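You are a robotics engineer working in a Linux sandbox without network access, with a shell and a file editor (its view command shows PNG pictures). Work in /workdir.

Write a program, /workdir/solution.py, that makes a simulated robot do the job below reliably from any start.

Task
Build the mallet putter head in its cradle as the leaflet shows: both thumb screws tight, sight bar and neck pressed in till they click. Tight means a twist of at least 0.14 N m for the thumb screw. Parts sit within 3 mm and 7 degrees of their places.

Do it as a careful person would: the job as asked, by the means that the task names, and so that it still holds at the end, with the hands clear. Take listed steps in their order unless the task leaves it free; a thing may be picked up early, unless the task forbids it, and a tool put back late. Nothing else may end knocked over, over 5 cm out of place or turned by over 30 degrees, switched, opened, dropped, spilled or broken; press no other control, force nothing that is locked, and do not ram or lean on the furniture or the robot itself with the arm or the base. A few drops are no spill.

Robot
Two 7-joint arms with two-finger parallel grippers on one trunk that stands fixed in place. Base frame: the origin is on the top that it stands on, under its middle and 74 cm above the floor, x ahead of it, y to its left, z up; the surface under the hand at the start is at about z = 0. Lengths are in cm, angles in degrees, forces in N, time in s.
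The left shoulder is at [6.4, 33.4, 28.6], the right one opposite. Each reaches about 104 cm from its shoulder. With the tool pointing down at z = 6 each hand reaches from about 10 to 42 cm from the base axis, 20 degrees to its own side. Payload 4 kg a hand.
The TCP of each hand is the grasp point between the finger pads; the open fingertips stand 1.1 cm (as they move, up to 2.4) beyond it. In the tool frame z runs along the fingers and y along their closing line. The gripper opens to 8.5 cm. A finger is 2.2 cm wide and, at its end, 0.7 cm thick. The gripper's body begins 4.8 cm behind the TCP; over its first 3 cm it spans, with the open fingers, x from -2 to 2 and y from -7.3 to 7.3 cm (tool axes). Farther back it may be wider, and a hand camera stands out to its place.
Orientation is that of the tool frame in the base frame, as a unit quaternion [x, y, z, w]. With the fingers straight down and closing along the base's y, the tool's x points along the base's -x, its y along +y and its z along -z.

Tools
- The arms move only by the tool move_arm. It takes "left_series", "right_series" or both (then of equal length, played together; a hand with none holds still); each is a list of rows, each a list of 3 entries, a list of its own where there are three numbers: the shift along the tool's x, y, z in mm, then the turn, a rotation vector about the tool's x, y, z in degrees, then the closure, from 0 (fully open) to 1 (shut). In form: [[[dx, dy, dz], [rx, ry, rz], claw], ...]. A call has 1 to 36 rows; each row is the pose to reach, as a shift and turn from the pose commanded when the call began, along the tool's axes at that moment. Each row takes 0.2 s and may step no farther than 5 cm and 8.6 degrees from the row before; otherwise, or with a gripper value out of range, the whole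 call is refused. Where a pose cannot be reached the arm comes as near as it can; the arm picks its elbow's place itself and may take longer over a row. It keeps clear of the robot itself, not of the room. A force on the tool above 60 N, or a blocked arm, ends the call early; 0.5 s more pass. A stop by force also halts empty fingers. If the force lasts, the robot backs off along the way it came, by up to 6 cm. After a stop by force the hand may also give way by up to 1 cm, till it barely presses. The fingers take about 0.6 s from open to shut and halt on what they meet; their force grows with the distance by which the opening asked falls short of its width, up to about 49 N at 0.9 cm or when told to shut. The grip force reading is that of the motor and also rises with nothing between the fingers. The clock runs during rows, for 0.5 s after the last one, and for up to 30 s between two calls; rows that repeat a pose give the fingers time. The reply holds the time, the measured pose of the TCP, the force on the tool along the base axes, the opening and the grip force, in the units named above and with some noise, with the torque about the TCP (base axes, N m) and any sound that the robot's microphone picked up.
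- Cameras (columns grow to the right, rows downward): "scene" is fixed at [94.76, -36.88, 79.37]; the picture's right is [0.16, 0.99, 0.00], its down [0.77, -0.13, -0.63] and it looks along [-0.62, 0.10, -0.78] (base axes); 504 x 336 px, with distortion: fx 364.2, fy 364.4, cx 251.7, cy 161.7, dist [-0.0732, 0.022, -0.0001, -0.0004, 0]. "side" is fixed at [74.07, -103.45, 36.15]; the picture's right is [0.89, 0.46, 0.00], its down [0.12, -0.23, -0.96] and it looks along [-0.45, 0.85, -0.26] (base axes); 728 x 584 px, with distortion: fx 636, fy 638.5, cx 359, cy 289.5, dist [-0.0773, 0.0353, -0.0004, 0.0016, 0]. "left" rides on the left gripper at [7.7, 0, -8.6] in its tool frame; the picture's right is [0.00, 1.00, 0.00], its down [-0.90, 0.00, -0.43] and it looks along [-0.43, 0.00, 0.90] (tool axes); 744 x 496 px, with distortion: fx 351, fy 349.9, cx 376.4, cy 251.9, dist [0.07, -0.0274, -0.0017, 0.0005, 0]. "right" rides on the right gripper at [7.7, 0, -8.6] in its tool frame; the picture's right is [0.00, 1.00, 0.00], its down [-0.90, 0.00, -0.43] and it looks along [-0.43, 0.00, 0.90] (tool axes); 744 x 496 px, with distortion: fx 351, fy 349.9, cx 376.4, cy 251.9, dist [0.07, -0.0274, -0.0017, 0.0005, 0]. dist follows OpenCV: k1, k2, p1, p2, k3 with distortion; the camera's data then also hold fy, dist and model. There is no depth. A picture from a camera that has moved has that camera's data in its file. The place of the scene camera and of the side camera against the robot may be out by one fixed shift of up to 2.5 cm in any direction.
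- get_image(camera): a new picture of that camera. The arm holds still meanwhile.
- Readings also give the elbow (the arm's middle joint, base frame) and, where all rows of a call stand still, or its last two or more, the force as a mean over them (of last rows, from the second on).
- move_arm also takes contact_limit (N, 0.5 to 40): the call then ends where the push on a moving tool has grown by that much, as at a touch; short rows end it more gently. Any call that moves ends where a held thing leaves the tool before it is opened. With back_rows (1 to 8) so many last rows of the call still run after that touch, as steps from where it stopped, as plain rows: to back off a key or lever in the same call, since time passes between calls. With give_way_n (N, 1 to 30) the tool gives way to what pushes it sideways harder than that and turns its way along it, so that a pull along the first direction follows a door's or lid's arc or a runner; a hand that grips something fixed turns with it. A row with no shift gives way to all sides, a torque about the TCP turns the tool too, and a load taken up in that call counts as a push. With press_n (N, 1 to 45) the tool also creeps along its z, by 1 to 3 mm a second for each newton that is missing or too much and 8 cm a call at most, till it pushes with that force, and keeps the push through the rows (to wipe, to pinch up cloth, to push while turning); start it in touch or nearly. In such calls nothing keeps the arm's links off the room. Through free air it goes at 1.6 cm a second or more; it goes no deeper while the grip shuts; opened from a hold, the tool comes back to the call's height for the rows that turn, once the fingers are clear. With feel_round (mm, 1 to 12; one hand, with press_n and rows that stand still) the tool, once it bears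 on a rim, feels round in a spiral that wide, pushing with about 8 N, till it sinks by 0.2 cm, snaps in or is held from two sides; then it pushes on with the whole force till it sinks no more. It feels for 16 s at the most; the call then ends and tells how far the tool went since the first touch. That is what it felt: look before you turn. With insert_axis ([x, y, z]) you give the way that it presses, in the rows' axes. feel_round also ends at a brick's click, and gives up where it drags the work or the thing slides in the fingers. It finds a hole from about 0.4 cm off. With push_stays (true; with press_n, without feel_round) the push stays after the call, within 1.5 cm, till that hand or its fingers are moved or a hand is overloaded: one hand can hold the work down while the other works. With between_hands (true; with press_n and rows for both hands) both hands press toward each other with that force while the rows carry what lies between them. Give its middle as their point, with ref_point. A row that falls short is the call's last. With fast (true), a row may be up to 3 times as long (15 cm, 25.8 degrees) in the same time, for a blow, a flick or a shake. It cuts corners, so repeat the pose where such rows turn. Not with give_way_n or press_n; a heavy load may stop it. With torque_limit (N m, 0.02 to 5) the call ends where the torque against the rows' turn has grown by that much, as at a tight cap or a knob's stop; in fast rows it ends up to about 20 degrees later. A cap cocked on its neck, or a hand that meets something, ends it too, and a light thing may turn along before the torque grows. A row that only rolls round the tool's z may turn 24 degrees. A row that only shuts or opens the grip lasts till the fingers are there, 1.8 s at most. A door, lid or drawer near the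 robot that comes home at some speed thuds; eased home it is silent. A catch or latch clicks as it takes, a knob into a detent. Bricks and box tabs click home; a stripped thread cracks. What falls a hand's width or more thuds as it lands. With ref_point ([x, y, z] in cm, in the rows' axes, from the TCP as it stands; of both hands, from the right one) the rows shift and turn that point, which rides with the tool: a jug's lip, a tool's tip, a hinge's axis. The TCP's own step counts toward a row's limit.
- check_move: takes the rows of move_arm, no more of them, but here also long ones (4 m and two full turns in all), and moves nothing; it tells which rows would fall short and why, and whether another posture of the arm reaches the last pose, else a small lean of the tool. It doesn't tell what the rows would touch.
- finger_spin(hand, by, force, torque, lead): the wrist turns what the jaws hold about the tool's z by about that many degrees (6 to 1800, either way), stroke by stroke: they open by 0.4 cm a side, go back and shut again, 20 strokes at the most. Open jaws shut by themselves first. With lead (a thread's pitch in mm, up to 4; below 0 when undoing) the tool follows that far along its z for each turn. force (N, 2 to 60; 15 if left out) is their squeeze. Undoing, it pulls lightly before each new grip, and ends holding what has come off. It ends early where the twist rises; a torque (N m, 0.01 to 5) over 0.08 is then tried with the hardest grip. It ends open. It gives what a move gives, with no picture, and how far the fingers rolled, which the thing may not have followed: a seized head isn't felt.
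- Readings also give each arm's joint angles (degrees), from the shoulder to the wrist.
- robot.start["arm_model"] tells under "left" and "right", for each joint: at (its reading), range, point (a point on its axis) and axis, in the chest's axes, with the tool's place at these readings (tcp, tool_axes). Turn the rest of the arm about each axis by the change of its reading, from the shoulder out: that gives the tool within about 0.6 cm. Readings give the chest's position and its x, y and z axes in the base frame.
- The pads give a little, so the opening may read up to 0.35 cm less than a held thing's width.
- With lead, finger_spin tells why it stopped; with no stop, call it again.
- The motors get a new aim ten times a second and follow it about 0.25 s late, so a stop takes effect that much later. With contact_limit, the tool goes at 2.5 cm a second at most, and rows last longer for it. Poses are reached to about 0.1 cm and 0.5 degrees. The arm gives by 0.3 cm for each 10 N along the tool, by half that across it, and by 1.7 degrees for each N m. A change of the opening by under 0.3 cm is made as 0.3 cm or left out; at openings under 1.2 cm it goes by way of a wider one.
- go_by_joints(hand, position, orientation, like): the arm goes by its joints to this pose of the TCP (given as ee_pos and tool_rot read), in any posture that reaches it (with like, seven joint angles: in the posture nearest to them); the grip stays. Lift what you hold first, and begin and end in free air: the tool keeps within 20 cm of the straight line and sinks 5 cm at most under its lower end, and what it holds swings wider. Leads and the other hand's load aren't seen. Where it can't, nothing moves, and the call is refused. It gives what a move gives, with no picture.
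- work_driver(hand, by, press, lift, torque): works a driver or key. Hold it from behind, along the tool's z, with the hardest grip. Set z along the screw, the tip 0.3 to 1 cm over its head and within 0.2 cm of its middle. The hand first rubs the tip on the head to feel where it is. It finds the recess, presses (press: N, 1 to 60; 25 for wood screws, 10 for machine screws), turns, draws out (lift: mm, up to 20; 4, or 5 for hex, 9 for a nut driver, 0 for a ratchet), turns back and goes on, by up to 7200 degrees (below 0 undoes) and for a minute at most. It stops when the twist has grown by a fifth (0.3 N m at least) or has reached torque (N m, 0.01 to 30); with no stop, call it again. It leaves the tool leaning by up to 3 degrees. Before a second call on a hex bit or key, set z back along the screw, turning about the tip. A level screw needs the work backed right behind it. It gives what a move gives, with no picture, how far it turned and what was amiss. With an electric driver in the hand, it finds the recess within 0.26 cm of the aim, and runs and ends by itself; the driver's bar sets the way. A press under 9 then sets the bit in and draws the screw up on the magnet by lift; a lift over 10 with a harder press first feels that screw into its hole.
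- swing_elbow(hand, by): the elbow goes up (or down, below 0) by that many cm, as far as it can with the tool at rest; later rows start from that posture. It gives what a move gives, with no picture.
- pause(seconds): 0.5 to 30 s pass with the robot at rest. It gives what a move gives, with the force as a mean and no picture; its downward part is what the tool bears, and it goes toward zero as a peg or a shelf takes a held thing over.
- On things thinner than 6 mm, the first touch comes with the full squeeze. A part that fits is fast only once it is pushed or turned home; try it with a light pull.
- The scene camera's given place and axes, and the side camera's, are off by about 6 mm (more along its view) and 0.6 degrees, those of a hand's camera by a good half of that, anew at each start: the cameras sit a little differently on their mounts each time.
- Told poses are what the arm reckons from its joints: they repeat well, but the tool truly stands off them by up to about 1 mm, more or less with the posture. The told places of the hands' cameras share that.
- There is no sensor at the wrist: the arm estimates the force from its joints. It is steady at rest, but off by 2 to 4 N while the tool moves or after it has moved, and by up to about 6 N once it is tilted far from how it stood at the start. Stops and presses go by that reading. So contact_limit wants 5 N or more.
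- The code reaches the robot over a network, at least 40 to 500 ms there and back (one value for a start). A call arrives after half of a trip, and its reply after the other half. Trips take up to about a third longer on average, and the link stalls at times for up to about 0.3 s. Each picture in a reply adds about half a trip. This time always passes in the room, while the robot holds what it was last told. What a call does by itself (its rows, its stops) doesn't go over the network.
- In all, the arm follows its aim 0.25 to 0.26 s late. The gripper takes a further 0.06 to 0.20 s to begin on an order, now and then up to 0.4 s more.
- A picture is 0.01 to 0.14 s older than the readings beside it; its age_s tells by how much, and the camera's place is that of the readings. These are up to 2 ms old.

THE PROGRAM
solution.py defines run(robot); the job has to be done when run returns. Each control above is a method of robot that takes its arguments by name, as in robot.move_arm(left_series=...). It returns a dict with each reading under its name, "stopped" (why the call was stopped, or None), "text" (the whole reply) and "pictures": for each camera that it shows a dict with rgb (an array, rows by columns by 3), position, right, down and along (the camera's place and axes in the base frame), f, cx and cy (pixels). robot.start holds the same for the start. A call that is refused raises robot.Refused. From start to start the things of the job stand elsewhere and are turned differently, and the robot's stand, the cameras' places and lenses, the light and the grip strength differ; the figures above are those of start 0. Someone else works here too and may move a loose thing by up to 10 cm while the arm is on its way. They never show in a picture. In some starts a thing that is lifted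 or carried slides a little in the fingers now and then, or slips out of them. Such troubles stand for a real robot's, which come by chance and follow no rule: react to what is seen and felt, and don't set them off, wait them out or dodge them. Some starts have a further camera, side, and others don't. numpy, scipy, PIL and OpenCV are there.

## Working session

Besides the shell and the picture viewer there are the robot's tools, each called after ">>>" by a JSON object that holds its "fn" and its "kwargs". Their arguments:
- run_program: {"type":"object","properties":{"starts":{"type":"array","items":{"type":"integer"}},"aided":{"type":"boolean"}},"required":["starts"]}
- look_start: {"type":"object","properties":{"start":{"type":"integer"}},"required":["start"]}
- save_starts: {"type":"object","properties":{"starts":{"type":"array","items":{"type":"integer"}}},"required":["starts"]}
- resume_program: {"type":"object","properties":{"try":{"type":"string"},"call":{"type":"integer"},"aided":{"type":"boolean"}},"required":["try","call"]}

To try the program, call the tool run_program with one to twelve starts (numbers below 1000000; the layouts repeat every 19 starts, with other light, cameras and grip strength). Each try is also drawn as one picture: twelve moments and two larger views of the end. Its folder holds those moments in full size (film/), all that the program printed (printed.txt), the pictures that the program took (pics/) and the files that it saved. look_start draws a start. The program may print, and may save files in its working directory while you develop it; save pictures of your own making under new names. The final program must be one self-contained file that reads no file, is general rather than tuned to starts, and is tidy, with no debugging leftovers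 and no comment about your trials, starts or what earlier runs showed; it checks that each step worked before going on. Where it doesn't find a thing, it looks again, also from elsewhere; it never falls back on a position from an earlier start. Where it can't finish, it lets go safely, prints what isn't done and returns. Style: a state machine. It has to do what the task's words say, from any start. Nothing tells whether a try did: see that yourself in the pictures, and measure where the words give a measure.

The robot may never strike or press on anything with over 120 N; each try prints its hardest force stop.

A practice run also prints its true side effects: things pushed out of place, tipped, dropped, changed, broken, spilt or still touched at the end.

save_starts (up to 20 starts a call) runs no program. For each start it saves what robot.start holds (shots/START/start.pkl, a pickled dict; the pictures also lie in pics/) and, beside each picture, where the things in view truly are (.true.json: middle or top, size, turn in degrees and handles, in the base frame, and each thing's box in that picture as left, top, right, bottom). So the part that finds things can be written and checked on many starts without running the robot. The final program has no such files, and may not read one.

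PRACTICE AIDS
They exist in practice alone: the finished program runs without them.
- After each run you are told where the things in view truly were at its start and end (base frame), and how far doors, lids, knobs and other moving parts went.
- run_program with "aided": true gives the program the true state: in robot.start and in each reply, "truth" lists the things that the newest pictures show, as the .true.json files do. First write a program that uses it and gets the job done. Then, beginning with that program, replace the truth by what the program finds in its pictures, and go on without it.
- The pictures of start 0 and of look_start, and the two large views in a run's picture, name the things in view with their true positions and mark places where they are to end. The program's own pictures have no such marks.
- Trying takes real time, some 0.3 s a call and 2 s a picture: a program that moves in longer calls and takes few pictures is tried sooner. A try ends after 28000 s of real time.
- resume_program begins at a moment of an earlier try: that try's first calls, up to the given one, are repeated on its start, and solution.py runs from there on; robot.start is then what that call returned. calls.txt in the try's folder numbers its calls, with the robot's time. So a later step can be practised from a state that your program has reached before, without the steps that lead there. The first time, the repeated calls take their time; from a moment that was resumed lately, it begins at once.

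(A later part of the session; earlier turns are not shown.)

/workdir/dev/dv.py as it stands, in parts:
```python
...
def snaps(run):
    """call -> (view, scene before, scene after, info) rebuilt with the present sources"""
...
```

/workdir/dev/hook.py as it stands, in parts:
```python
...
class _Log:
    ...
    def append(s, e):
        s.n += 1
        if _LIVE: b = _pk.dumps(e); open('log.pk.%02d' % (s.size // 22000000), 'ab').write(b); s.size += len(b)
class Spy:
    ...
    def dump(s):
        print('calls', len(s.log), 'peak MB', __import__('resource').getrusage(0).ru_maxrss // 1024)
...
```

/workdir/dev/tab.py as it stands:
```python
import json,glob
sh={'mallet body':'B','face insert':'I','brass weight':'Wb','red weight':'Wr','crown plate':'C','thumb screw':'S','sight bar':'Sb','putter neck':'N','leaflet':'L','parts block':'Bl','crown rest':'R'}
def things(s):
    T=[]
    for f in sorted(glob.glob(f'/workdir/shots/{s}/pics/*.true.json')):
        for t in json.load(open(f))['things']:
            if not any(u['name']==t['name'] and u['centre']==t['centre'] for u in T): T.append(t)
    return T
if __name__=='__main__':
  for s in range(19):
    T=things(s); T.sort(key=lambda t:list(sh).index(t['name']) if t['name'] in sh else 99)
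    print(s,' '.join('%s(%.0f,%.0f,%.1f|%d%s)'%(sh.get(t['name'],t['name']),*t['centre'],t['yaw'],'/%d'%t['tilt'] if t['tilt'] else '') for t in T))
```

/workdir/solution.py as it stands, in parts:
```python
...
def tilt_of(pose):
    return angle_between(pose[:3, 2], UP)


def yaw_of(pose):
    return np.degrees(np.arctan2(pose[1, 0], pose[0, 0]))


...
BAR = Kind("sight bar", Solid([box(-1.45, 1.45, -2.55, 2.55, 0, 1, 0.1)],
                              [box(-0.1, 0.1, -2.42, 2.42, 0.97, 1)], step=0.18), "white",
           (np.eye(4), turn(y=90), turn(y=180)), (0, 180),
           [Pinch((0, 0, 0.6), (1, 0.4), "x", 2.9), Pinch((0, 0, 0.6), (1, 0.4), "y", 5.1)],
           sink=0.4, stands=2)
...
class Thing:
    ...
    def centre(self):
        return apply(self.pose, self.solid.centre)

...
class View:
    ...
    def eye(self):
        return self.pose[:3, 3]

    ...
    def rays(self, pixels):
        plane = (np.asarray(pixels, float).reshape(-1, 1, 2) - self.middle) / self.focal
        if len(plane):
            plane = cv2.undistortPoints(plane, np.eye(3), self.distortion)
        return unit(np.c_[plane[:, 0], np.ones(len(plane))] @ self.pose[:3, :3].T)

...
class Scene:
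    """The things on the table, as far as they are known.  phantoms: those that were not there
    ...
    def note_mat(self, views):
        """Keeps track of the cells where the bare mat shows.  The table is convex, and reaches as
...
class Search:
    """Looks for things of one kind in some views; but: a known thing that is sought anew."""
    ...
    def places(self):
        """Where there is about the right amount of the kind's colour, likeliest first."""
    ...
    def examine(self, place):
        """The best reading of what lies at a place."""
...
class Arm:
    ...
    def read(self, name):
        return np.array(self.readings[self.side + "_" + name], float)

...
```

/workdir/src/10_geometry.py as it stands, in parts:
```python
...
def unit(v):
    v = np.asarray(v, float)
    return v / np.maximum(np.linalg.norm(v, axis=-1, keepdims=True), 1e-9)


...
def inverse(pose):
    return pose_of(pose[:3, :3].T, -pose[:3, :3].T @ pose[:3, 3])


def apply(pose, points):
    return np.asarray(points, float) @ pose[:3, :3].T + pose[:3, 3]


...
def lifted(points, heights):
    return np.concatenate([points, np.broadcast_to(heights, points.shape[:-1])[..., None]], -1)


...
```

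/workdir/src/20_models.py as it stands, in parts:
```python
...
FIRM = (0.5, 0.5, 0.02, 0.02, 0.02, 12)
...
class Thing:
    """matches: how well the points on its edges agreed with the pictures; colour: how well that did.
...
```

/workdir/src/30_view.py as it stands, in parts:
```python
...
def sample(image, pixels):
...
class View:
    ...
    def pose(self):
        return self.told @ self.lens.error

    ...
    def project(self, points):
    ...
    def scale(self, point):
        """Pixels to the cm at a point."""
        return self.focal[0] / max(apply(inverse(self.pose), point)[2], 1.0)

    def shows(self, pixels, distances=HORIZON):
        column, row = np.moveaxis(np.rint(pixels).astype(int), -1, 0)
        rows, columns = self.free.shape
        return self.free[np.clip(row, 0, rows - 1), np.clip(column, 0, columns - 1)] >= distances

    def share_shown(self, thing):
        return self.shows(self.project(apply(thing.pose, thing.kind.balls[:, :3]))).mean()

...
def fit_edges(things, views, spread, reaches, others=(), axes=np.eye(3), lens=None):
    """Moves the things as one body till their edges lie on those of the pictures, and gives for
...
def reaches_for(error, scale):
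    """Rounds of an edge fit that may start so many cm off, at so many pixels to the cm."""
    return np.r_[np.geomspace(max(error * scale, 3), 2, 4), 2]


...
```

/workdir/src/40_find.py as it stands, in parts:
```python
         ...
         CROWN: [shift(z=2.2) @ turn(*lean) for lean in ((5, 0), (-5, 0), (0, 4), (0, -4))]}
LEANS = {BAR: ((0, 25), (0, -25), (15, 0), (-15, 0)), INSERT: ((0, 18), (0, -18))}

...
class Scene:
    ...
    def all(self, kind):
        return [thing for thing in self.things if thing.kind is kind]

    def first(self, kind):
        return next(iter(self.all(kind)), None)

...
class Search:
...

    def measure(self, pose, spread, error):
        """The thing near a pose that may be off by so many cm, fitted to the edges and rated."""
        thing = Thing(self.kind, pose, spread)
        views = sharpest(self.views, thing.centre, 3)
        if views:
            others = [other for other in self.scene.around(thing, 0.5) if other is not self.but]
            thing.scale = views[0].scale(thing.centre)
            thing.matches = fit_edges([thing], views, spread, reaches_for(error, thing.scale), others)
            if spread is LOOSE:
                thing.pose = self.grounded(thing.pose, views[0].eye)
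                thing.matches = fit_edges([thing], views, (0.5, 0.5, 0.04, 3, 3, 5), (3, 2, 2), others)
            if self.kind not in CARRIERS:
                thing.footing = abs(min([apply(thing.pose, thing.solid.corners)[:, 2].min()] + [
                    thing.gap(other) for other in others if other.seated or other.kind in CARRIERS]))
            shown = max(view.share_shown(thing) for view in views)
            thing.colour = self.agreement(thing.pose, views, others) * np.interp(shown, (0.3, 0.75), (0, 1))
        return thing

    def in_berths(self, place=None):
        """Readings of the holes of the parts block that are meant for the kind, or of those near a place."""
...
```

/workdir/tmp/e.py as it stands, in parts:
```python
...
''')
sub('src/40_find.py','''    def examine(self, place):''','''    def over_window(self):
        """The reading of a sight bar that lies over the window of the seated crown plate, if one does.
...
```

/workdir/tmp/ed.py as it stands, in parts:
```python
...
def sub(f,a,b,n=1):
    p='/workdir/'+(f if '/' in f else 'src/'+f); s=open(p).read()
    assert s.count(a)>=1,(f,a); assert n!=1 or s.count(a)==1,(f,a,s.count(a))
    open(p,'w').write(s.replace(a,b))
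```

```bash
cd /workdir; cat dev/hook.py | cut -c1-220; cat dev/stress.py dev/stress2.py | cut -c1-220
```

```text
# ---- dev hook: logs every call ----
import pickle as _pk, time as _tm, traceback as _tb, os as _os
_T = []
def _P(p): return '[%.2f %.2f %.2f|y%.1f t%.1f]' % (*p[:3, 3], yaw_of(p), tilt_of(p))
def _D(a, b):
    d = inverse(a) @ b; return '(%+.2f %+.2f %+.2f|%+.1f %+.1f %+.1f)' % (*d[:3, 3], *rotation_vector(d[:3, :3]))
_LIVE = not _os.environ.get('REPLAY')
def _note(*a):
    _T.append(' '.join(str(x) for x in a))
    if _LIVE: open('trace.txt', 'a').write(_T[-1] + '\n')
class _Log:
    def __init__(s): s.n = 0; s.size = 0
    def __len__(s): return s.n - 1
    def append(s, e):
        s.n += 1
        if _LIVE: b = _pk.dumps(e); open('log.pk.%02d' % (s.size // 22000000), 'ab').write(b); s.size += len(b)
class Spy:
    def __init__(s, robot):
        s.truth = None; s._r = robot; s.start = robot.start; s.Refused = robot.Refused; s.log = _Log(); s.t0 = _tm.time(); s.wall = 0.
        st = dict(s.start); st['pictures'] = {k: {**p, 'rgb': cv2.imencode('.png', np.asarray(p['rgb']))[1].tobytes()} for k, p in st['pictures'].items()}
        s.log.append(('start', {}, st))
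    def __getattr__(s, name):
        def f(**kw):
            t = _tm.time()
            try: r = getattr(s._r, name)(**kw)
            except s.Refused as e: _note('   REFUSED', name, str(e)[:300]); raise
            s.wall += _tm.time() - t
            e = dict(r)
            if name == 'get_image': s.truth = r.get('truth')
            if e.get('pictures'): e['pictures'] = {k: {**p, 'rgb': p.get('png') or cv2.imencode('.png', np.asarray(p['rgb']))[1].tobytes()} for k, p in e['pictures'].items()}
            s.log.append((name, kw, e)); h = 'left' if 'left_series' in kw or 'left' in (kw.get('hand'), kw.get('camera')) else 'right'
            extra = [l for l in r.get('text', '').split('\n') if l and not l.startswith(('left', 'right', 'time', 'chest'))]
            opts = {k: v for k, v in kw.items() if 'series' not in k and k != 'insert_axis'}
            if name == 'get_image': _note('   #%d pic' % len(s.log))
            elif name == 'check_move':
                if 'fall short' in r['text']: _note('   #%d check' % len(s.log), r['text'][:300])
            elif opts or extra or r.get('stopped'):
                _note('   #%d' % len(s.log), name, opts, 'z%.2f' % r[h + '_ee_pos'][2], 'F', r[h + '_force'], 'o', r[h + '_opening'], 'STOP' if r.get('stopped') else '', ' '.join(extra)[:420])
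            return r
        return f
    def dump(s):
        print('calls', len(s.log), 'peak MB', __import__('resource').getrusage(0).ru_maxrss // 1024)
_fit = fit_edges
def fit_edges(things, views, spread, reaches, others=(), axes=np.eye(3), lens=None):
    before = things[0].pose if things else None
    r = _fit(things, views, spread, reaches, others, axes, lens)
    import sys; who = sys._getframe(1).f_code.co_name; who2 = sys._getframe(2).f_code.co_name
    if things and (who == 'anchor' or who2 == 'came_along' or who2 in ('approach', '__init__')):
        A = pose_of(axes, things[0].centre); B = before @ inverse(things[0].pose) @ A
        _note('   fit', who, things[0].kind.name, '%.2f' % r.mean(), _D(B, A))
    return r
_measure = Search.measure
def _meas(self, pose, spread, error):
    t = _measure(self, pose, spread, error)
    if error == 0.2: _note('   seat', t.kind.name, '%.2f/%.2f' % (t.edges, t.colour), _D(pose, t.pose))
    return t
Search.measure = _meas
_hsup = Hold.support; _HF = []
def _hs(self, *a): t = _hsup(self, *a); _HF.append(t); return t
Hold.support = _hs
_bears = View.bears_out
def _bo(self, *a): r = _bears(self, *a); _note('   bears %.2f' % r); return r
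View.bears_out = _bo
_follow = Hold.follow
def _fol(self, view, k):
    b = self.pose; del _HF[:]; _follow(self, view, k)
    _note('   follow n%d firm %.1f slid %.1f' % (len(self.imprint.points), _HF[-2], _HF[-1]), _D(np.eye(4), inverse(self.pads) @ self.pose @ inverse(b) @ self.pads))
Hold.follow = _fol
_plan = Planner.plan; _COST = [0]
def _pl(self, *a): r = _plan(self, *a); _COST[0] = 'n%d' % len(r) if r else '-'; return r
Planner.plan = _pl
def _traced(state):
    if state.__name__ in ('survey', 'finish', 'give_up'): return state
    def f():
        try: return state()
        except Exception as e:
            if type(e).__name__ != 'End': _note('FAULT', _tb.format_exc()[-1200:])
            raise
    f.__name__ = state.__name__; return f
def _jobrun(job):
    state = job.survey; _print = print; said = []
    def _say(*a):
        _note('>>', *a)
        if not str(a[0]).startswith('Done'): said.append(' '.join(a))
    globals()['print'] = _say
    try:
        while state:
            name = state.__name__; _note(name.upper(), 't=%.0f' % job.rig.arms[0].readings['time']); state = job.advance(_traced(state))
            if name in ('inspect', 'locate', 'search'):
                for th in job.scene.things if name == 'inspect' else [job.part] if name == 'locate' else []: _note('   ', th.kind.name, _P(th.pose), '%.2f/%.2f s%.0f' % (th.edges, th.colour, th.scale), 'LOOSE' if th.spre
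                if job.scene.missing(): _note('    missing', [k.name for k in job.scene.missing()])
            if name == 'plan' and job.transfer:
                tr = job.transfer; _note('    %s w%.1f seat=%s cost %s pick' % (tr.arm.side, tr.grip.width, tr.to_seat, _COST[0]), tr.arm.chain.to_polar(tr.pick).round(), 'place', tr.arm.chain.to_polar(tr.place).round(),
            if name == 'align': _note('    place z %.2f' % job.transfer.place[2, 3])
            if name == 'fasten' and job.target is not None: _note('    target z %.2f' % job.target[2, 3])
            if _STOP and _STOP(job, name): break
    finally:
        globals()['print'] = _print
        _print(len(said) - 1, 'setbacks:', ' | '.join(t.split(': ', 1)[-1][:60] for t in said[:-1][:6]), '\n', said[-1][:150] if said else '')
_STOP = None
Job.run = _jobrun
_run = run
def run(robot):
    spy = Spy(robot)
    try: _run(spy)
    except Exception: print(_tb.format_exc()[-900:])
    finally: spy.dump()

# ---- dev only: lets go of parts in mid-carry, to exercise the recovery ----
_carry=Job.carry; _seen=set(); _rng=[]
def carry(self):
    arm,tr=self.arm,self.transfer
    if not _rng: _rng.append(np.random.default_rng(int(np.asarray(arm.robot.start['pictures']['left']['rgb']).sum())))
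    if self.step.name not in _seen and self.holding():
        _seen.add(self.step.name)
        if _rng[0].random()<(0.7 if self.part.kind is NECK else 0.3):
            way=Router(self.scene,arm,self.rig.other(arm).balls()).route(arm.joints,arm.tool,tr.above_goal(),tr.balls(),[self.part],TRAVEL_HEIGHT)
            if way:
                arm.parked=False; arm.move(way[0][:1+int(_rng[0].random()*len(way[0]))],checked=True)
                _note('   STRESS DROP',self.part.kind.name,_P(arm.tool)); arm.set_opening(tr.grip.width+0.8); arm.move([arm.tool]*3); arm.set_opening(0.0)
    return _carry(self)
Job.carry=carry

# ---- dev only: drops the insert on to the body, twice, and ends after the insert's step ----
_lower=Job.lower; _n=[0]; _rng=[]; _steps=leaflet_steps
def leaflet_steps(): return _steps()[:2]
def lower(self):
    arm,tr=self.arm,self.transfer
    if not _rng: _rng.append(np.random.default_rng(int(np.asarray(arm.robot.start['pictures']['left']['rgb']).sum())))
    if self.part.kind is INSERT and tr.to_seat and _n[0]<1:
        _n[0]+=1; r=_rng[0]; B=self.scene.first(BODY).pose
        d=B[:3,:3]@np.array([r.uniform(-2,2),r.uniform(0,6) if r.random()<.65 else r.uniform(-.3,.3),0])
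        arm.move(line(arm.tool,shift(*d)@arm.tool@turn(z=r.uniform(-40,40)*(np.abs(d@B[:3,1])>.4),x=r.uniform(-8,8))))
        _note('   STRESS DROP',_P(arm.tool)); arm.set_opening(tr.grip.width+1.5); arm.move([arm.tool]*3); arm.set_opening(0.0)
        return self.lost
    return _lower(self)
Job.lower=lower
```

```bash
cd /workdir; cat > dev/plain.py <<'E'
"""views from the pics of a run without log"""
import json,glob,os,numpy as np,cv2
def load(src='/workdir/solution.py'):
    G={}; exec(compile(open(src).read(),src,'exec'),G); return G
def load_src():
    G={}; exec(compile(''.join(open(f).read() for f in sorted(glob.glob('/workdir/src/*.py'))),'src','exec'),G); return G
class Pics:
    def __init__(s,G,run):
        s.G=G; s.d=glob.glob(f'/workdir/runs/{run}/')[0]+'pics/'; s.lens={}
        for side in ('left','right'):
            s.lens[side]=G['Lens']()
            names=sorted(os.path.basename(f)[:-4] for f in glob.glob(s.d+f'???_{side}.png'))[:3]
            G['calibrate_by_pads']([s.view(n) for n in names])
    def view(s,name,opening=8.5):
        G=s.G; p=json.load(open(s.d+name+'.json')); p['rgb']=cv2.imread(s.d+name+'.png')[...,::-1].copy()
        v=G['View'](p,s.lens[name.split('_')[1]],None,opening,np.zeros((0,4))); v.reading=v.told@G['inverse'](G['MOUNT']); return v
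E
cat > tmp/t1.py <<'E'
import sys; sys.path.insert(0,'/workdir/dev')
from plain import *
G=load_src(); globals().update({k:v for k,v in G.items() if not k.startswith('__')})
P=Pics(G,'037_start135')
m=Search.measure
def meas(s,*a):
    t=m(s,*a); L.append(t); return t
Search.measure=meas
for names in (['535_left'],['541_left'],['541_left','548_left'],['515_left']):
    vs=[P.view(n) for n in names]; sc=Scene(); sc.note_mat(vs); L=[]
    S=Search(sc,BAR,vs); pl=S.places(); v=vs[-1]; r=v.rays([v.middle])[0]; c=(v.eye-r*v.eye[2]/r[2])[:2]
    p=min(pl,key=lambda p:np.linalg.norm(p-c)); b=S.examine(p)
    print(names)
    for t in sorted(L,key=lambda t:-t.merit)[:7]: print('  ',t.centre.round(2),'tilt %.0f yaw %.0f'%(tilt_of(t.pose),yaw_of(t.pose)),'e%.2f c%.2f n%d merit %.3f foot %.2f'%(t.edges,t.colour,len(t.matches),t.merit,t.footing),t.spread[3],'*' if t is b else '')
E
OMP_NUM_THREADS=1 python3 tmp/t1.py
```

```text
['535_left']
   [29.82 -0.72  0.5 ] tilt 0 yaw 59 e0.44 c0.92 n261 merit 1.559 foot 0.00 0.02 *
   [29.8  -0.72  0.5 ] tilt 180 yaw -121 e0.78 c0.91 n141 merit 1.549 foot 0.00 0.02 
   [29.92 -0.76  0.62] tilt 5 yaw 59 e0.42 c0.93 n234 merit 1.460 foot 0.11 8 
   [30.07 -0.7   1.02] tilt 14 yaw 60 e0.38 c0.93 n260 merit 1.446 foot 0.00 8 
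   [31.21 -0.46  1.45] tilt 90 yaw -122 e0.60 c0.53 n196 merit 1.416 foot 0.00 0.02 
   [29.9  -0.77  1.2 ] tilt 19 yaw 59 e0.37 c0.78 n261 merit 1.402 foot 0.10 8 
   [29.95 -0.9   1.  ] tilt 20 yaw 58 e0.33 c0.89 n261 merit 1.379 foot 0.02 8 
['541_left']
   [29.65 -0.71  0.5 ] tilt 180 yaw -121 e0.67 c0.97 n140 merit 1.505 foot 0.00 0.02 *
   [29.65 -0.7   0.5 ] tilt 0 yaw 59 e0.37 c0.97 n260 merit 1.492 foot 0.00 0.02 
   [29.67 -0.76  0.79] tilt 173 yaw -122 e0.63 c0.93 n140 merit 1.429 foot 0.05 8 
   [29.56 -0.85  1.16] tilt 23 yaw 55 e0.35 c0.94 n260 merit 1.421 foot 0.08 8 
   [29.64 -0.77  0.92] tilt 12 yaw 61 e0.36 c0.94 n261 merit 1.420 foot 0.15 8 
   [29.52 -0.72  1.01] tilt 11 yaw 57 e0.30 c0.92 n245 merit 1.328 foot 0.00 8 
   [29.54 -0.86  1.28] tilt 27 yaw 62 e0.29 c0.92 n260 merit 1.323 foot 0.08 8 
['541_left', '548_left']
   [29.76 -0.76  0.5 ] tilt 0 yaw 59 e0.32 c0.96 n506 merit 1.657 foot 0.00 0.02 *
   [29.76 -0.76  0.5 ] tilt 180 yaw -121 e0.56 c0.96 n265 merit 1.646 foot 0.00 0.02 
   [29.76 -0.76  0.5 ] tilt 1 yaw 59 e0.32 c0.96 n506 merit 1.612 foot 0.02 8 
   [29.66 -0.8   0.98] tilt 11 yaw 60 e0.25 c0.84 n522 merit 1.477 foot 0.04 8 
   [29.65 -0.81  1.04] tilt 10 yaw 57 e0.25 c0.82 n506 merit 1.469 foot 0.05 8 
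   [29.6  -0.85  1.11] tilt 23 yaw 56 e0.25 c0.77 n463 merit 1.415 foot 0.06 8 
   [29.55 -0.87  1.06] tilt 22 yaw 59 e0.22 c0.77 n502 merit 1.386 foot 0.02 8 
['515_left']
   [32.41 -2.    0.49] tilt 0 yaw -0 e0.94 c0.91 n246 merit 1.877 foot 0.01 0.02 *
   [32.41 -2.    0.51] tilt 1 yaw -0 e0.93 c0.93 n246 merit 1.834 foot 0.03 8 
   [32.41 -2.    0.49] tilt 180 yaw 180 e0.89 c0.91 n125 merit 1.580 foot 0.01 0.02 
   [32.89 -2.08  1.45] tilt 90 yaw -177 e0.23 c0.57 n218 merit 1.047 foot 0.00 0.02 
   [32.82 -2.09  1.45] tilt 90 yaw -24 e0.26 c0.55 n126 merit 0.903 foot 0.00 0.02 
```

```bash
cd /workdir; cut -c1-230 dev/e5.py; cut -c1-230 dev/mkresume.py; ls dev
```

```text
"""perception regression on aided snapshots: python3 dev/e5.py RUN.. ; prints problems and score ranges"""
import sys; sys.path.insert(0,'/workdir/dev')
from dv import *
from tab import sh
import collections
ST=collections.defaultdict(list); bad=0; N=0
for run in sys.argv[1:]:
    S,get=snaps(run); out=[]
    for c,s in S.items():
        if s['state'] not in('locate','inspect','search'): continue
        v,sc,_=get(c); T=[u for u in v.truth or [] if 'centre' in u]
        if not T: continue
        ray=v.rays([v.middle+(0,-20)])[0]; point=v.eye+ray*(1-v.eye[2])/min(ray[2],-.05); before=list(sc.things)
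        if s['part'] is not None and s['state']=='locate': sc.things[s['part']].scale=0
        review_things(sc,[v],point); find_things(sc,[v])
        def near(t):
            c_=[u for u in T if u['name']==t.kind.name]
            u=min(c_,key=lambda u:np.linalg.norm(t.centre-u['centre'])) if c_ else None
            return u,(np.linalg.norm(t.centre-u['centre']) if u else 99)
        for t in before:
            if t not in sc.things and near(t)[1]<1: out.append('#%d LOST %s%s'%(c,sh[t.kind.name],'(refound)' if any(np.linalg.norm(o.centre-t.centre)<1.5 for o in sc.all(t.kind)) else ''))
        for t in sc.things:
            if t.seated or t.kind is LEAFLET: continue
            u,d=near(t); close=np.linalg.norm(t.centre-point)<9 and v.shows(v.project(t.centre))
            if t not in before and d>1.5: out.append('#%d FALSE %s %.2f/%.2f s%d'%(c,sh[t.kind.name],t.edges,t.colour,t.scale))
            elif close and t.kind.pinches:
                N+=1
                if d>.35 or abs(tilt_of(t.pose)-u['tilt'])>8: out.append('#%d %s d%.1f t%d/%s %.2f/%.2f'%(c,sh[t.kind.name],d,tilt_of(t.pose),u and u['tilt'],t.edges,t.colour))
                else: ST[sh[t.kind.name]].append((t.edges,t.colour,t.score))
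    bad+=len(out); print(run,' | '.join(out),flush=True)
print('bad',bad,'of',N,' '.join('%s e%.2f c%.2f s%.2f/%.2f'%(k,*np.median(a,0),np.min(a,0)[2]) for k,a in ST.items()))
"""python3 dev/mkresume.py RUN CALL -> tmp/resume.py (extra file for build.sh dev): restores the job's state at that call"""
import sys,zlib,base64; sys.path.insert(0,'/workdir/dev')
from rp import *
G,job=replay(sys.argv[1],int(sys.argv[2])); sc=job.scene
st=dict(things=[(t.kind.name,t.pose,t.seated,[n for n in('FIRM','SHAKY','LOOSE') if G[n] is t.spread],float(t.edges),float(t.colour),float(t.scale)) for t in sc.things],
 arms=[(a.lens.mount,a.lens.error,a.parking,a.parked_balls,a.parked,a.asked) for a in job.rig.arms],table=sc.table,mat=np.sign(sc.mat).astype(np.int8),left=len(job.steps))
def plain(x):
    if isinstance(x,np.ndarray): return ('nd',x.dtype.str,x.shape,x.tobytes())
    if isinstance(x,(list,tuple)): return [plain(y) for y in x]
    if isinstance(x,dict): return {k:plain(v) for k,v in x.items()}
    return x.item() if isinstance(x,np.generic) else x
blob=base64.b64encode(zlib.compress(pickle.dumps(plain(st),2))).decode()
open('/workdir/tmp/resume.py','w').write('''
import pickle, zlib, base64
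def _un(x):
    if isinstance(x,tuple): return np.frombuffer(x[3],x[1]).reshape(x[2]).copy()
    if isinstance(x,list): return [_un(y) for y in x]
    if isinstance(x,dict): return {k:_un(v) for k,v in x.items()}
    return x
def survey(self):
    st=_un(pickle.loads(zlib.decompress(base64.b64decode("%s"))))
    for name,pose,seated,sp,e,c,s in st['things']:
        t=Thing(next(k for k in [*STOCK,LEAFLET] if k.name==name),pose,globals()[sp[0]] if sp else FIRM); t.seated=seated; t.matches=np.full(50,e); t.colour=c; t.scale=s; self.scene.things.append(t)
    for a,v in zip(self.rig.arms,st['arms']):
        a.lens.mount,a.lens.error,a.parking,a.parked_balls,a.parked,a.asked=v; a.open_views=[None]*6
    self.scene.table,self.scene.mat=st['table'],st['mat'].astype(np.float32); self.steps=self.steps[-st['left']:]
    return self.choose
Job.survey=survey
'''%blob)
c1.py
c2.py
c3.py
col.py
d1.py
d1.sh
d2.py
d3.py
dv.py
e1.py
e2.py
e3.py
e4.py
e5.py
e5.sh
f0.py
f1.py
f2.py
f3.py
fish.sh
g1.py
h.sh
h1.py
h2.py
h3.py
hook.py
kin0.py
m2.py
m3.py
m4.py
m5.py
m6.py
m7.py
m8.py
m_all.py
m_body.py
mem.py
mkresume.py
mont.py
n0.py
n1.py
n2.py
ov.py
p1.py
p2.py
p3.py
p4.py
p5.py
pk2png.py
plain.py
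q1.py
q2.py
r1.py
r2.py
r3.py
r4.py
rect.py
rp.py
s1.py
slide.py
snap.py
stress.py
stress2.py
stress3.py
sv.py
t1.py
t2.py
tab.py
tr.sh
v1.py
x2.py
x3.py
x4.py
x5.py
x6.py
xlib.py
```

```bash
cd /workdir; cut -c1-200 dev/dv.py; ls -t tmp/*.py | head; ls tmp/snap* 2>/dev/null | tr '\n' ' ' | cut -c1-1500
```

```text
"""dev helpers: exec the src files into this namespace"""
import glob, pickle, sys, os, json, time
for _f in sorted(glob.glob('/workdir/src/*.py')): exec(compile(open(_f).read(),_f,'exec'))
np.set_printoptions(linewidth=200,suppress=True,precision=3)
def loadview(f,lens,opening=8.5):
    d=pickle.load(open(f,'rb')); v=View(list(d['pictures'].values())[0],lens,opening); v.name=f.split('/')[-1][:-4]; return v
def overlay(v,items,centre=None,half=None,zoom=2,reach=3,marks=True,text=''):
    im=cv2.resize(v.rgb,None,fx=zoom,fy=zoom,interpolation=cv2.INTER_CUBIC)
    Z=lambda p:tuple(int(round(a)) for a in (np.array(p)+.5)*zoom-.5)
    for solid,pose in items:
        pts,px,n=v.model_edges(solid,pose)
        if len(pts)<2: continue
        off,s=v.find_edges(px,n,reach)
        for p,o,t in zip(px,off,edge_trust(s)):
            cv2.circle(im,Z(p),1,((0,255,0) if abs(o)<.7 else (255,255,0) if abs(o)<1.4 else (255,0,0)) if t>.3 and marks else (255,0,255),-1)
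    if centre is not None:
        c=Z(v.project(np.array(centre,float))); h=[int(a*zoom) for a in np.broadcast_to(half,2)]
        im=cv2.copyMakeBorder(im,h[1],h[1],h[0],h[0],cv2.BORDER_CONSTANT)
        c=np.clip(c,0,[v.rgb.shape[1]*zoom,v.rgb.shape[0]*zoom]).astype(int)
        im=im[c[1]:c[1]+2*h[1],c[0]:c[0]+2*h[0]].copy()
    cv2.putText(im,getattr(v,'name','')+' '+text,(2,12),0,.42,(255,255,0))
    return im
def save(f,ims,cols):
    h=max(i.shape[0] for i in ims); w=max(i.shape[1] for i in ims)
    W=np.zeros((h*((len(ims)+cols-1)//cols),w*cols,3),np.uint8)
    for k,i in enumerate(ims): W[(k//cols)*h:(k//cols)*h+i.shape[0],(k%cols)*w:(k%cols)*w+i.shape[1]]=i
    cv2.imwrite(f,W[...,::-1])
def P(pose): return '[%.3f %.3f %.3f | yaw %.2f tilt %.2f]'%(*pose[:3,3],yaw_of(pose),tilt_of(pose))
def L(lens): return np.r_[lens.error[:3,3],rotation_vector(lens.error[:3,:3])]
def fit_shape(make,par,free,groups,rounds=(4,3,2,2),sig=0.15):
    """groups: list of dict(pose,views,spread,lens(bool)). joint fit of shape params, poses, lenses"""
    par=dict(par); par0=dict(par)
    for reach in rounds:
        solid=make(**par); S0,cr=solid.edges(); dS=[]
        for k in free:
            for e in (2e-4,-2e-4):
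                S1,_=make(**{**par,k:par[k]+e}).edges()
                if S1.shape==S0.shape and np.abs(S1-S0)[:,0].max()<.01: break
            else: print('param',k,'changes sampling'); S1=S0
            dS.append((S1[:,0]-S0[:,0])/e)
        dS=np.array(dS); from scipy.spatial import cKDTree; tree=cKDTree(S0[:,0])
        n=len(free); N=n+12*len(groups); H=np.zeros((N,N)); b=np.zeros(N); allg=[]
        for gi,g in enumerate(groups):
            pose=g['pose']; centre=apply(pose,solid.centre)
            for v in g['views']:
                pts,px,nr=v.model_edges(solid,pose,g.get('others',()))
                if len(pts)<4: continue
                off,st=v.find_edges(px,nr,reach); idx=tree.query(pts)[1]
                world=apply(pose,pts); cam=v.pose; local=apply(inverse(cam),world)
                sl=nr*v.focal/local[:,2:]; sl=np.c_[sl,-(sl*local[:,:2]).sum(1)/local[:,2]]; push=sl@cam[:3,:3].T
                J=np.zeros((len(pts),N))
                if n: J[:,:n]=np.einsum('kij,ij->ik',dS[:,idx]@pose[:3,:3].T,push)
                J[:,n+12*gi:n+12*gi+12]=np.c_[push,np.radians(cross(world-centre,push)),-sl,-np.radians(cross(local,sl))]
                w=edge_trust(st)/(1+(off/(.35*reach))**2)**2
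                H+=J.T@(J*w[:,None]); b+=J.T@(w*off); allg.append(off[edge_trust(st)>.5])
        st=np.r_[[1/sig**2]*n,np.concatenate([1/np.r_[g['spread'],([.4]*3+[.5]*3 if g.get('lens') else [1e-6]*6)]**2 for g in groups])]
        b[:n]-=st[:n]*np.array([par[k]-par0[k] for k in free])
        for gi,g in enumerate(groups):
            i=n+12*gi
            if g.get('lens'): b[i+6:i+12]-=st[i+6:i+12]*L(g['views'][0].lens)
            if 'z' in g: b[i+2]-=st[i+2]*(g['pose'][2,3]-g['z'])
        step=np.linalg.solve(H+np.diag(st),b)
        for k,s in zip(free,step): par[k]+=s
        for gi,g in enumerate(groups):
            s=step[n+12*gi:n+12*gi+12]; c=apply(g['pose'],solid.centre)
            g['pose']=shift(*c+s[:3])@turn(*s[3:6])@shift(*-c)@g['pose']
            l=g['views'][0].lens; l.error=l.error@shift(*s[6:9])@turn(*s[9:])
    sd=np.sqrt(np.diag(np.linalg.inv(H+np.diag(st))))
    print('median |gap| %.2f'%np.median(np.abs(np.concatenate(allg))),{k:'%.3f(%.3f)'%(par[k],s) for k,s in zip(free,sd)})
    return par,make(**par)
from rp import rawlog
def loadlog(run):
    log=rawlog(run)
    for n,k,r in log:
        for p in (r.get('pictures') or {}).values(): p['rgb']=cv2.imdecode(np.frombuffer(p['rgb'],np.uint8),-1)
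    return log
class Fake:
    """kinematics-only robot"""
    class Refused(Exception): pass
    def __init__(s,start):
        s.start=start; s.ch={h:Chain(start,h) for h in('left','right')}; s.r={k:v for k,v in start.items() if k not in('pictures',)}; s.n=0
    def put(s,h,q):
        T=s.ch[h].forward(q)[0]; s.r[h+'_joint angles']=list(q); s.r[h+'_ee_pos']=list(T[:3,3]); s.r[h+'_tool_rot']=list(Rotation.from_matrix(T[:3,:3]).as_quat())
    def move_arm(s,left_series=None,right_series=None,**kw):
        s.n+=1; s.r['stopped']=None; s.r['text']=''
        for h,rows in(('left',left_series),('right',right_series)):
            if not rows: continue
            assert len(rows)<=36
            T=pose_of(Rotation.from_quat(s.r[h+'_tool_rot']).as_matrix(),s.r[h+'_ee_pos']); ps=[T@shift(*np.array(r[0])/10)@turn(*r[1]) for r in rows]
            for a,b in zip([T]+ps,ps):
                d,an=difference(a,b); assert d<=5 and an<=8.6,(d,an)
            rng=s.ch[h].range; s.ch[h].range=rng+[-2.4,2.4]
            tr=s.ch[h].follow(np.array(s.r[h+'_joint angles']),ps); s.ch[h].range=rng
            if tr is None: s.r['stopped']='blocked'; print('FAKE: blocked'); continue
            s.put(h,tr[-1]); s.r[h+'_ee_pos']=list(ps[-1][:3,3]); s.r[h+'_tool_rot']=list(Rotation.from_matrix(ps[-1][:3,:3]).as_quat())
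            s.r[h+'_opening']=8.5*(1-rows[-1][2]); s.r['time']+=.2*len(rows)+.8
        return dict(s.r)
    def check_move(s,**kw): return {'text':'every row is in reach'}
    def swing_elbow(s,hand,by):
        ch=s.ch[hand]; q=np.array(s.r[hand+'_joint angles']); T=ch.forward(q)[0]
        for k in range(300):
            t,p,a=ch.forward(q); J=np.c_[cross(a,t[:3,3]-p),30*a].T; n=np.linalg.svd(J)[2][-1]
            dz=cross(a[:3],p[3]-p[:3])[:,2]@n[:3]
            if abs(dz)<.15: break
            tr=ch.follow(q+np.sign(dz*by)*n*1.5,[T])
            if tr is None or (np.abs(tr[0][[0,2,4,6]])>169).any(): break
            q=tr[0]; s.r['time']+=.04
        s.r[hand+'_joint angles']=list(q); s.r[hand+'_elbow']=list(ch.forward(q)[1][3]); return dict(s.r)
    def get_image(s,camera):
        T=pose_of(Rotation.from_quat(s.r[camera+'_tool_rot']).as_matrix(),s.r[camera+'_ee_pos'])@MOUNT; s.r['time']+=.3
        return {'pictures':{camera:{**s.start['pictures'][camera],'position':T[:3,3],'right':T[:3,0],'down':T[:3,1],'along':T[:3,2]}}}
def start_of(s): return pickle.load(open(f'/workdir/shots/{s}/start.pkl','rb'))
def replay_views(run,lenses=None):
    """all hand views of a logged run, with readings and blinds as the program would have them"""
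    log=loadlog(run); st=log[0][2]
    class Rb: start=st
    R=dict(st); arms={s:Arm(Rb,s,R,[]) for s in('left','right')}; vs=[]
    for i,(n,k,r) in enumerate(log):
        R.update(r)
        for c,p in (r.get('pictures') or {}).items():
            if c in arms:
                v=arms[c].view(p,arms['left' if c=='right' else 'right']); v.name=f'{run[4:]} {c[0]}{len(vs)} call{i}'; v.side=c; v.call=i; v.truth=r.get('truth'); vs.append(v)
    return vs
def show(v,things,zoom=1,centre=None,half=None,text=''):
    im=overlay(v,[(t.kind.solid,t.pose) for t in things],centre,half,zoom,text=text); return im
KINDS={k.name:k for k in list(STOCK)+[LEAFLET]}
def snaps(run):
    """call -> (view, scene before, scene after, info) rebuilt with the present sources"""
    log=rawlog(run); S=pickle.load(open(f'/workdir/tmp/snap_{run}.pk','rb'))
    def get(i):
        s=S[i]; p=dict(log[i][2]['pictures'][s['side']]); p['rgb']=cv2.imdecode(np.frombuffer(p['rgb'],np.uint8),-1)
        lens=Lens(); lens.mount,lens.error=s['mount'],s['error']; v=View(p,lens,s['reading'],s['opening'],s['blinds']); v.name=f'{run[4:]} #{i}'; v.truth=log[i][2].get('truth')
        def scene(ts):
            sc=Scene(); sc.table=np.unpackbits(s['table'])[:sc.table.size].reshape(sc.table.shape)>0
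            for d in ts:
                t=Thing(KINDS[d['kind']],d['pose'].copy()); t.seated,t.held,t.matches,t.colour,t.scale=d['seated'],d['held'],d.get('matches',np.full(30,d.get('edges',0.))),d['colour'],d['scale']; t.sp
            return sc
        return v,scene(s['before']),scene(s['after'])
    return S,get

def huemap(v):
    pal={'green':(0,110,0),'grey':(150,150,150),'tan':(200,140,80),'yellow':(255,230,0),'red':(255,0,0),'blue':(0,60,255)}
    im=np.array([pal[n] for n,_,_ in HUES],np.uint8)[v.colours[0]]; im[~v.clear]//=3; return im
def logs_at(v,px,r=3):
    logs=np.log(cv2.GaussianBlur(v.image,(0,0),.7)+6); red,blue,light=logs[...,0]-logs[...,1],logs[...,2]-logs[...,1],logs[...,1]
    green=v.clear&(red<-.05)&(blue<0)&(red+blue<-.25); ref=[np.median(p[green]) for p in(red,blue,light)] if green.sum()>500 else [-.14,-.2,np.median(light)]
    x,y=map(int,px); return np.round([np.median(p[y-r:y+r+1,x-r:x+r+1])-m for p,m in zip((red,blue,light),ref)],2),np.round(ref,2),int(green.sum())
tmp/t1.py
tmp/t4.py
tmp/e.py
tmp/t3.py
tmp/t2.py
tmp/e5.py
tmp/s6.py
tmp/e4.py
tmp/s5.py
tmp/sol_dev.py
tmp/snap_009_start23.pk tmp/snap_010_start22.pk tmp/snap_010_start23.pk tmp/snap_010_start30.pk tmp/snap_011_start23.pk tmp/snap_011_start27.pk tmp/snap_012_start22.pk tmp/snap_012_start24.pk tmp/snap_012_start26.pk tmp/snap_013_start38.pk tmp/snap_013_start40.pk tmp/snap_013_start45.pk tmp/snap_013_start47.pk tmp/snap_013_start49.pk tmp/snap_013_start50.pk tmp/snap_020_start89.pk tmp/snap_021_start89.pk tmp/snap_022_start100.pk tmp/snap_022_start101.pk tmp/snap_022_start102.pk tmp/snap_022_start95.pk tmp/snap_022_start96.pk tmp/snap_022_start97.pk tmp/snap_022_start98.pk tmp/snap_022_start99.pk tmp/snap_032_start111.pk tmp/snap_033_start124.pk tmp/snap_034_start53.pk tmp/snap_034_start58.pk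 tmp/snap_035_start51.pk tmp/snap_035_start57.pk tmp/snap_035_start59.pk tmp/snap_035_start60.pk 
```

```bash
cd /workdir; cut -c1-250 tmp/t4.py; cat > tmp/t5.py <<'E'
import sys; sys.path.insert(0,'/workdir/dev')
from dv import *
FACE=np.stack(np.meshgrid(np.linspace(-.8,.8,33),np.linspace(-1.8,1.8,7)),-1)
def ratio(v,pose):
    way=unit(apply(inverse(pose),v.eye)-BAR.solid.centre)[2]; px=v.project(apply(pose,lifted(FACE,float(way>0))))
    g=sample(v.image,px).mean(-1)
    return way,v.shows(px).all(),np.median(g),np.median(g.min(1)/np.median(g,axis=1))
R=[]
for f in sorted(glob.glob('/workdir/tmp/snap_*.pk'))[int(sys.argv[1])::2]:
    run=f.split('snap_')[1][:-3]
    if run>'033': continue
    S,get=snaps(run)
    for c,s in S.items():
        b=[d for d in s['after'] if d['kind']=='sight bar' and not d['held']]
        if not b: continue
        v,_,sc=get(c); t=sc.first(BAR)
        if v.share_shown(t)<.95: continue
        t=Thing(BAR,t.pose); m=fit_edges([t],[v],FIRM,reaches_for(.4,v.scale(t.centre))).mean()
        R.append((run,c,v.scale(t.centre),m,*ratio(v,t.pose)))
pickle.dump(R,open('/workdir/tmp/r%s.pk'%sys.argv[1],'wb'))
E
export OMP_NUM_THREADS=1 OPENBLAS_NUM_THREADS=1; python3 tmp/t5.py 0 & python3 tmp/t5.py 1; wait; python3 - <<'E'
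import pickle,numpy as np
R=pickle.load(open('/workdir/tmp/r0.pk','rb'))+pickle.load(open('/workdir/tmp/r1.pk','rb'))
A=np.array([r[2:] for r in R],float); ok=(A[:,2]>.5)&(A[:,3]>0)&(A[:,1]>.3)
for lo,hi in ((0,6),(6,8),(8,10),(10,13),(13,40)):
    k=ok&(A[:,0]>lo)&(A[:,0]<=hi); print(lo,hi,k.sum(),np.quantile(A[k,5],(0,.5,.9,.97,1)).round(2) if k.any() else '')
for r,o in zip(R,ok):
    if o and r[2]>9 and r[-1]>.7: print(r[:2],np.round(np.array(r[2:],float),2))
E
```

```text
import sys; sys.path.insert(0,'/workdir/dev')
from dv import *
for run in sys.argv[1:]:
  S,get=snaps(run); out=[]; n=0
  for c,s in S.items():
    if s['state'] not in('check','search','inspect','locate') or not any(t['kind']=='crown plate' and t['seated'] for t in s['after']) or any(t['kind']=='sight bar' and t['seated'] for t in s['after']): continue
    v,_,sc=get(c); sc.things=[t for t in sc.things if t.kind is not BAR]; w=apply(sc.first(CROWN).pose,HOLLOW)
    if not v.shows(v.project(w)) or v.scale(w)<10: continue
    near=any(u['name']=='sight bar' and np.linalg.norm(w-u['centre'])<3 for u in v.truth)
    b=Search(sc,BAR,[v]).examine(w[:2]); out.append('%s%.2f/%.2f'%('*' if near else '',b.edges,b.colour))
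  print(run,' '.join(out))Traceback (most recent call last):
  File "/workdir/tmp/t5.py", line 12, in <module>
    S,get=snaps(run)
          ~~~~~^^^^^
  File "/workdir/dev/dv.py", line 129, in snaps
    log=rawlog(run); S=pickle.load(open(f'/workdir/tmp/snap_{run}.pk','rb'))
  File "/workdir/dev/rp.py", line 9, in rawlog
    return out[0] if isinstance(out[0],list) else out
                                ~~~^^^
IndexError: list index out of range
Traceback (most recent call last):
  File "/workdir/tmp/t5.py", line 12, in <module>
    S,get=snaps(run)
          ~~~~~^^^^^
  File "/workdir/dev/dv.py", line 129, in snaps
    log=rawlog(run); S=pickle.load(open(f'/workdir/tmp/snap_{run}.pk','rb'))
  File "/workdir/dev/rp.py", line 9, in rawlog
    return out[0] if isinstance(out[0],list) else out
                                ~~~^^^
IndexError: list index out of range
Traceback (most recent call last):
  File "<stdin>", line 2, in <module>
FileNotFoundError: [Errno 2] No such file or directory: '/workdir/tmp/r0.pk'
```

```bash
cd /workdir; sed -i "s/    if run>'033': continue/    if run>'033' or not glob.glob(f'\/workdir\/runs\/{run}\/log.pk*'): continue/" tmp/t5.py
export OMP_NUM_THREADS=1 OPENBLAS_NUM_THREADS=1; python3 tmp/t5.py 0 & python3 tmp/t5.py 1; wait; python3 - <<'E'
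import pickle,numpy as np
R=pickle.load(open('/workdir/tmp/r0.pk','rb'))+pickle.load(open('/workdir/tmp/r1.pk','rb'))
A=np.array([r[2:] for r in R],float); ok=(A[:,2]>.5)&(A[:,3]>0)&(A[:,1]>.3)
for lo,hi in ((0,6),(6,8),(8,10),(10,13),(13,40)):
    k=ok&(A[:,0]>lo)&(A[:,0]<=hi); print(lo,hi,k.sum(),np.quantile(A[k,5],(0,.5,.9,.97,1)).round(2) if k.any() else '')
for r,o in zip(R,ok):
    if o and r[2]>9 and r[-1]>.7: print(r[:2],np.round(np.array(r[2:],float),2))
E
```

```text
0 6 0 
6 8 15 [0.62 0.73 0.76 0.78 0.79]
8 10 35 [0.41 0.64 0.71 0.76 0.83]
10 13 58 [0.31 0.55 0.63 0.68 0.69]
13 40 278 [0.2  0.36 0.56 0.64 0.72]
('012_start22', 333) [ 15.26   0.79   0.6    1.   254.09   0.72]
('022_start99', 129) [  9.79   0.74   0.51   1.   248.61   0.83]
('020_start89', 18) [  9.75   0.84   0.56   1.   224.16   0.75]
('032_start111', 791) [ 14.03   0.75   0.55   1.   235.22   0.71]
```

```bash
cd /workdir; python3 - <<'E'
import sys; sys.path.insert(0,'tmp')
from ed import sub
sub('src/40_find.py','''LEANS = {BAR''','''BAR_FACE = np.stack(np.meshgrid(np.linspace(-0.8, 0.8, 33), np.linspace(-1.8, 1.8, 7)), -1)
LEANS = {BAR''')
sub('src/40_find.py','''    def measure(self, pose, spread, error):''','''    def wrong_side_up(self, pose, views):
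        """Whether a sight bar at this pose shows no dark line on its top, or shows one on its underside."""
        belied = []
        for view in views:
            facing = unit(apply(inverse(pose), view.eye))[2]
            pixels = view.project(apply(pose, lifted(BAR_FACE, float(facing > 0))))
            if self.kind is BAR and abs(facing) > 0.5 and view.shows(pixels).all():
                light = sample(view.image, pixels).mean(-1) + 1
                lined = np.median(light.min(1) / np.median(light, axis=1)) < 0.85
                belied.append(lined != (facing > 0))
        return bool(belied) and all(belied)

    def measure(self, pose, spread, error):''')
sub('src/40_find.py','''(0.3, 0.75), (0, 1))
        return thing''','''(0.3, 0.75), (0, 1))
            if self.wrong_side_up(thing.pose, views):
                thing.colour *= 0.3
        return thing''')
E
export OMP_NUM_THREADS=1 OPENBLAS_NUM_THREADS=1; sed -i 's/\[:7\]: print/[:2]: print/' tmp/t1.py; cat >> tmp/t1.py <<'E'
    px=v.project(apply(b.pose,lifted(BAR_FACE,float(b.pose[2,2]>0)))); g=sample(v.image,px).mean(-1); print('   ratio',np.median(g.min(1)/np.median(g,axis=1)))
E
python3 tmp/t1.py; sed -i "s/out.append('%s%.2f\/%.2f'%('\*' if near else '',b.edges,b.colour))/out.append('%s%.2f\/%.2f t%d'%('*' if near else '',b.edges,b.colour,tilt_of(b.pose)))/; s/for u in v.truth)/for u in v.truth or [])/" tmp/t4.py; python3 tmp/t4.py 035_start51 035_start57 034_start53 022_start95 022_start96 022_start97 & python3 tmp/t4.py 035_start59 035_start60 034_start58 022_start98 022_start99 022_start100; wait
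```

```text
['535_left']
   [29.8  -0.72  0.5 ] tilt 180 yaw -121 e0.78 c0.91 n141 merit 1.549 foot 0.00 0.02 *
   [29.92 -0.76  0.61] tilt 175 yaw -122 e0.83 c0.93 n114 merit 1.469 foot 0.12 8 
   ratio 0.97179395
['541_left']
   [29.65 -0.71  0.5 ] tilt 180 yaw -121 e0.67 c0.97 n140 merit 1.505 foot 0.00 0.02 *
   [29.67 -0.76  0.79] tilt 173 yaw -122 e0.63 c0.93 n140 merit 1.429 foot 0.05 8 
   ratio 0.9157041
['541_left', '548_left']
   [29.76 -0.76  0.5 ] tilt 180 yaw -121 e0.56 c0.96 n265 merit 1.646 foot 0.00 0.02 *
   [29.77 -0.73  0.49] tilt 177 yaw -121 e0.60 c0.95 n265 merit 1.638 foot 0.08 8 
   ratio 0.9033092
['515_left']
   [32.41 -2.    0.49] tilt 0 yaw -0 e0.94 c0.91 n246 merit 1.877 foot 0.01 0.02 *
   [32.41 -2.    0.51] tilt 1 yaw -0 e0.93 c0.93 n246 merit 1.834 foot 0.03 8 
   ratio 0.32119495
035_start59 0.00/0.00 t0 0.34/0.28 t20 0.00/0.00 t0 0.00/0.00 t0 0.00/0.00 t0 0.00/0.00 t0 0.00/0.00 t0 0.00/0.00 t0 0.00/0.00 t0 0.59/0.22 t4 0.00/0.00 t0 0.00/0.00 t0 0.00/0.00 t0 0.00/0.00 t0 0.00/0.00 t0 0.00/0.00 t0 0.43/0.40 t70 0.00/0.00 t0 0.00/0.00 t0 0.00/0.00 t0 0.00/0.00 t0 0.00/0.00 t0 0.00/0.00 t0 0.00/0.00 t0 0.00/0.00 t0 0.00/0.00 t0 0.00/0.00 t0 0.00/0.00 t0 0.00/0.00 t0 0.00/0.00 t0
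035_start60 0.00/0.00 t0 0.42/0.18 t8 0.27/0.22 t12 0.00/0.00 t0 0.00/0.00 t0 0.31/0.29 t26 0.00/0.00 t0 0.00/0.00 t0 0.00/0.00 t0 0.42/0.23 t21 0.42/0.30 t12 0.00/0.00 t0 0.00/0.00 t0 0.00/0.00 t0 0.31/0.40 t85 0.00/0.00 t0 0.00/0.00 t0 0.00/0.00 t0 0.42/0.29 t15 *0.94/0.59 t8 *0.63/0.47 t0 0.45/0.27 t25
034_start58 0.43/0.24 t10 0.00/0.00 t0 0.42/0.20 t27 0.19/0.17 t54 0.46/0.24 t27 0.31/0.16 t19 *0.60/0.52 t94 *0.64/0.40 t95 *0.36/0.46 t90 *0.41/0.26 t0 *0.66/0.34 t89 *0.46/0.51 t29 *0.45/0.34 t89 *0.46/0.38 t96 *0.71/0.47 t90 *0.31/0.40 t19 *0.37/0.33 t18 *0.30/0.34 t90
022_start98 
022_start99 
022_start100 
035_start51 0.39/0.20 t8 0.00/0.00 t0 0.60/0.06 t177 0.00/0.00 t0 0.36/0.22 t26 0.38/0.24 t30 0.00/0.00 t0 0.00/0.00 t0 0.00/0.00 t0 0.00/0.00 t0 0.00/0.00 t0 0.00/0.00 t0 0.35/0.25 t32 0.00/0.00 t0 0.00/0.00 t0 0.00/0.00 t0 *0.95/0.56 t10 *0.72/0.50 t5 *0.96/0.58 t10 0.42/0.23 t28 0.00/0.00 t0
035_start57 0.00/0.00 t0 0.00/0.00 t0 0.00/0.00 t0 0.00/0.00 t0 0.00/0.00 t0 0.00/0.00 t0 0.00/0.00 t0 0.00/0.00 t0 0.00/0.00 t0 0.00/0.00 t0 0.00/0.00 t0 0.00/0.00 t0 0.49/0.20 t26 *0.96/0.72 t1 *0.96/0.62 t1 *0.97/0.41 t0 *0.97/0.42 t0 *0.90/0.35 t0 *0.95/0.39 t0 *0.94/0.35 t0 *0.96/0.39 t0 *0.97/0.43 t0 *0.46/0.62 t6 *0.96/0.45 t4 *0.97/0.41 t0 *0.94/0.41 t0 *0.97/0.41 t0 *0.97/0.46 t0 *0.95/0.41 t0 *0.91/0.40 t0 *0.88/0.44 t0 *0.89/0.36 t0 *0.91/0.38 t0 *0.97/0.41 t0 *0.98/0.41 t0 *0.94/0.38 t0 *0.96/0.34 t0 *0.86/0.35 t0 *0.82/0.42 t0 *0.96/0.35 t0
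034_start53 0.00/0.00 t0 0.72/0.15 t102 0.35/0.22 t90 0.46/0.19 t26 0.00/0.00 t0 0.00/0.00 t0 0.00/0.00 t0 0.35/0.35 t34 0.00/0.00 t0 0.00/0.00 t0 0.00/0.00 t0 0.00/0.00 t0 0.00/0.00 t0 *0.94/0.63 t39 *0.38/0.39 t10 *0.91/0.66 t34 *0.92/0.64 t39 *0.37/0.16 t16 *0.60/0.56 t37 *0.86/0.65 t32 *0.95/0.63 t25 *0.96/0.67 t25 *0.76/0.60 t23
022_start95 
022_start96 
022_start97 
```

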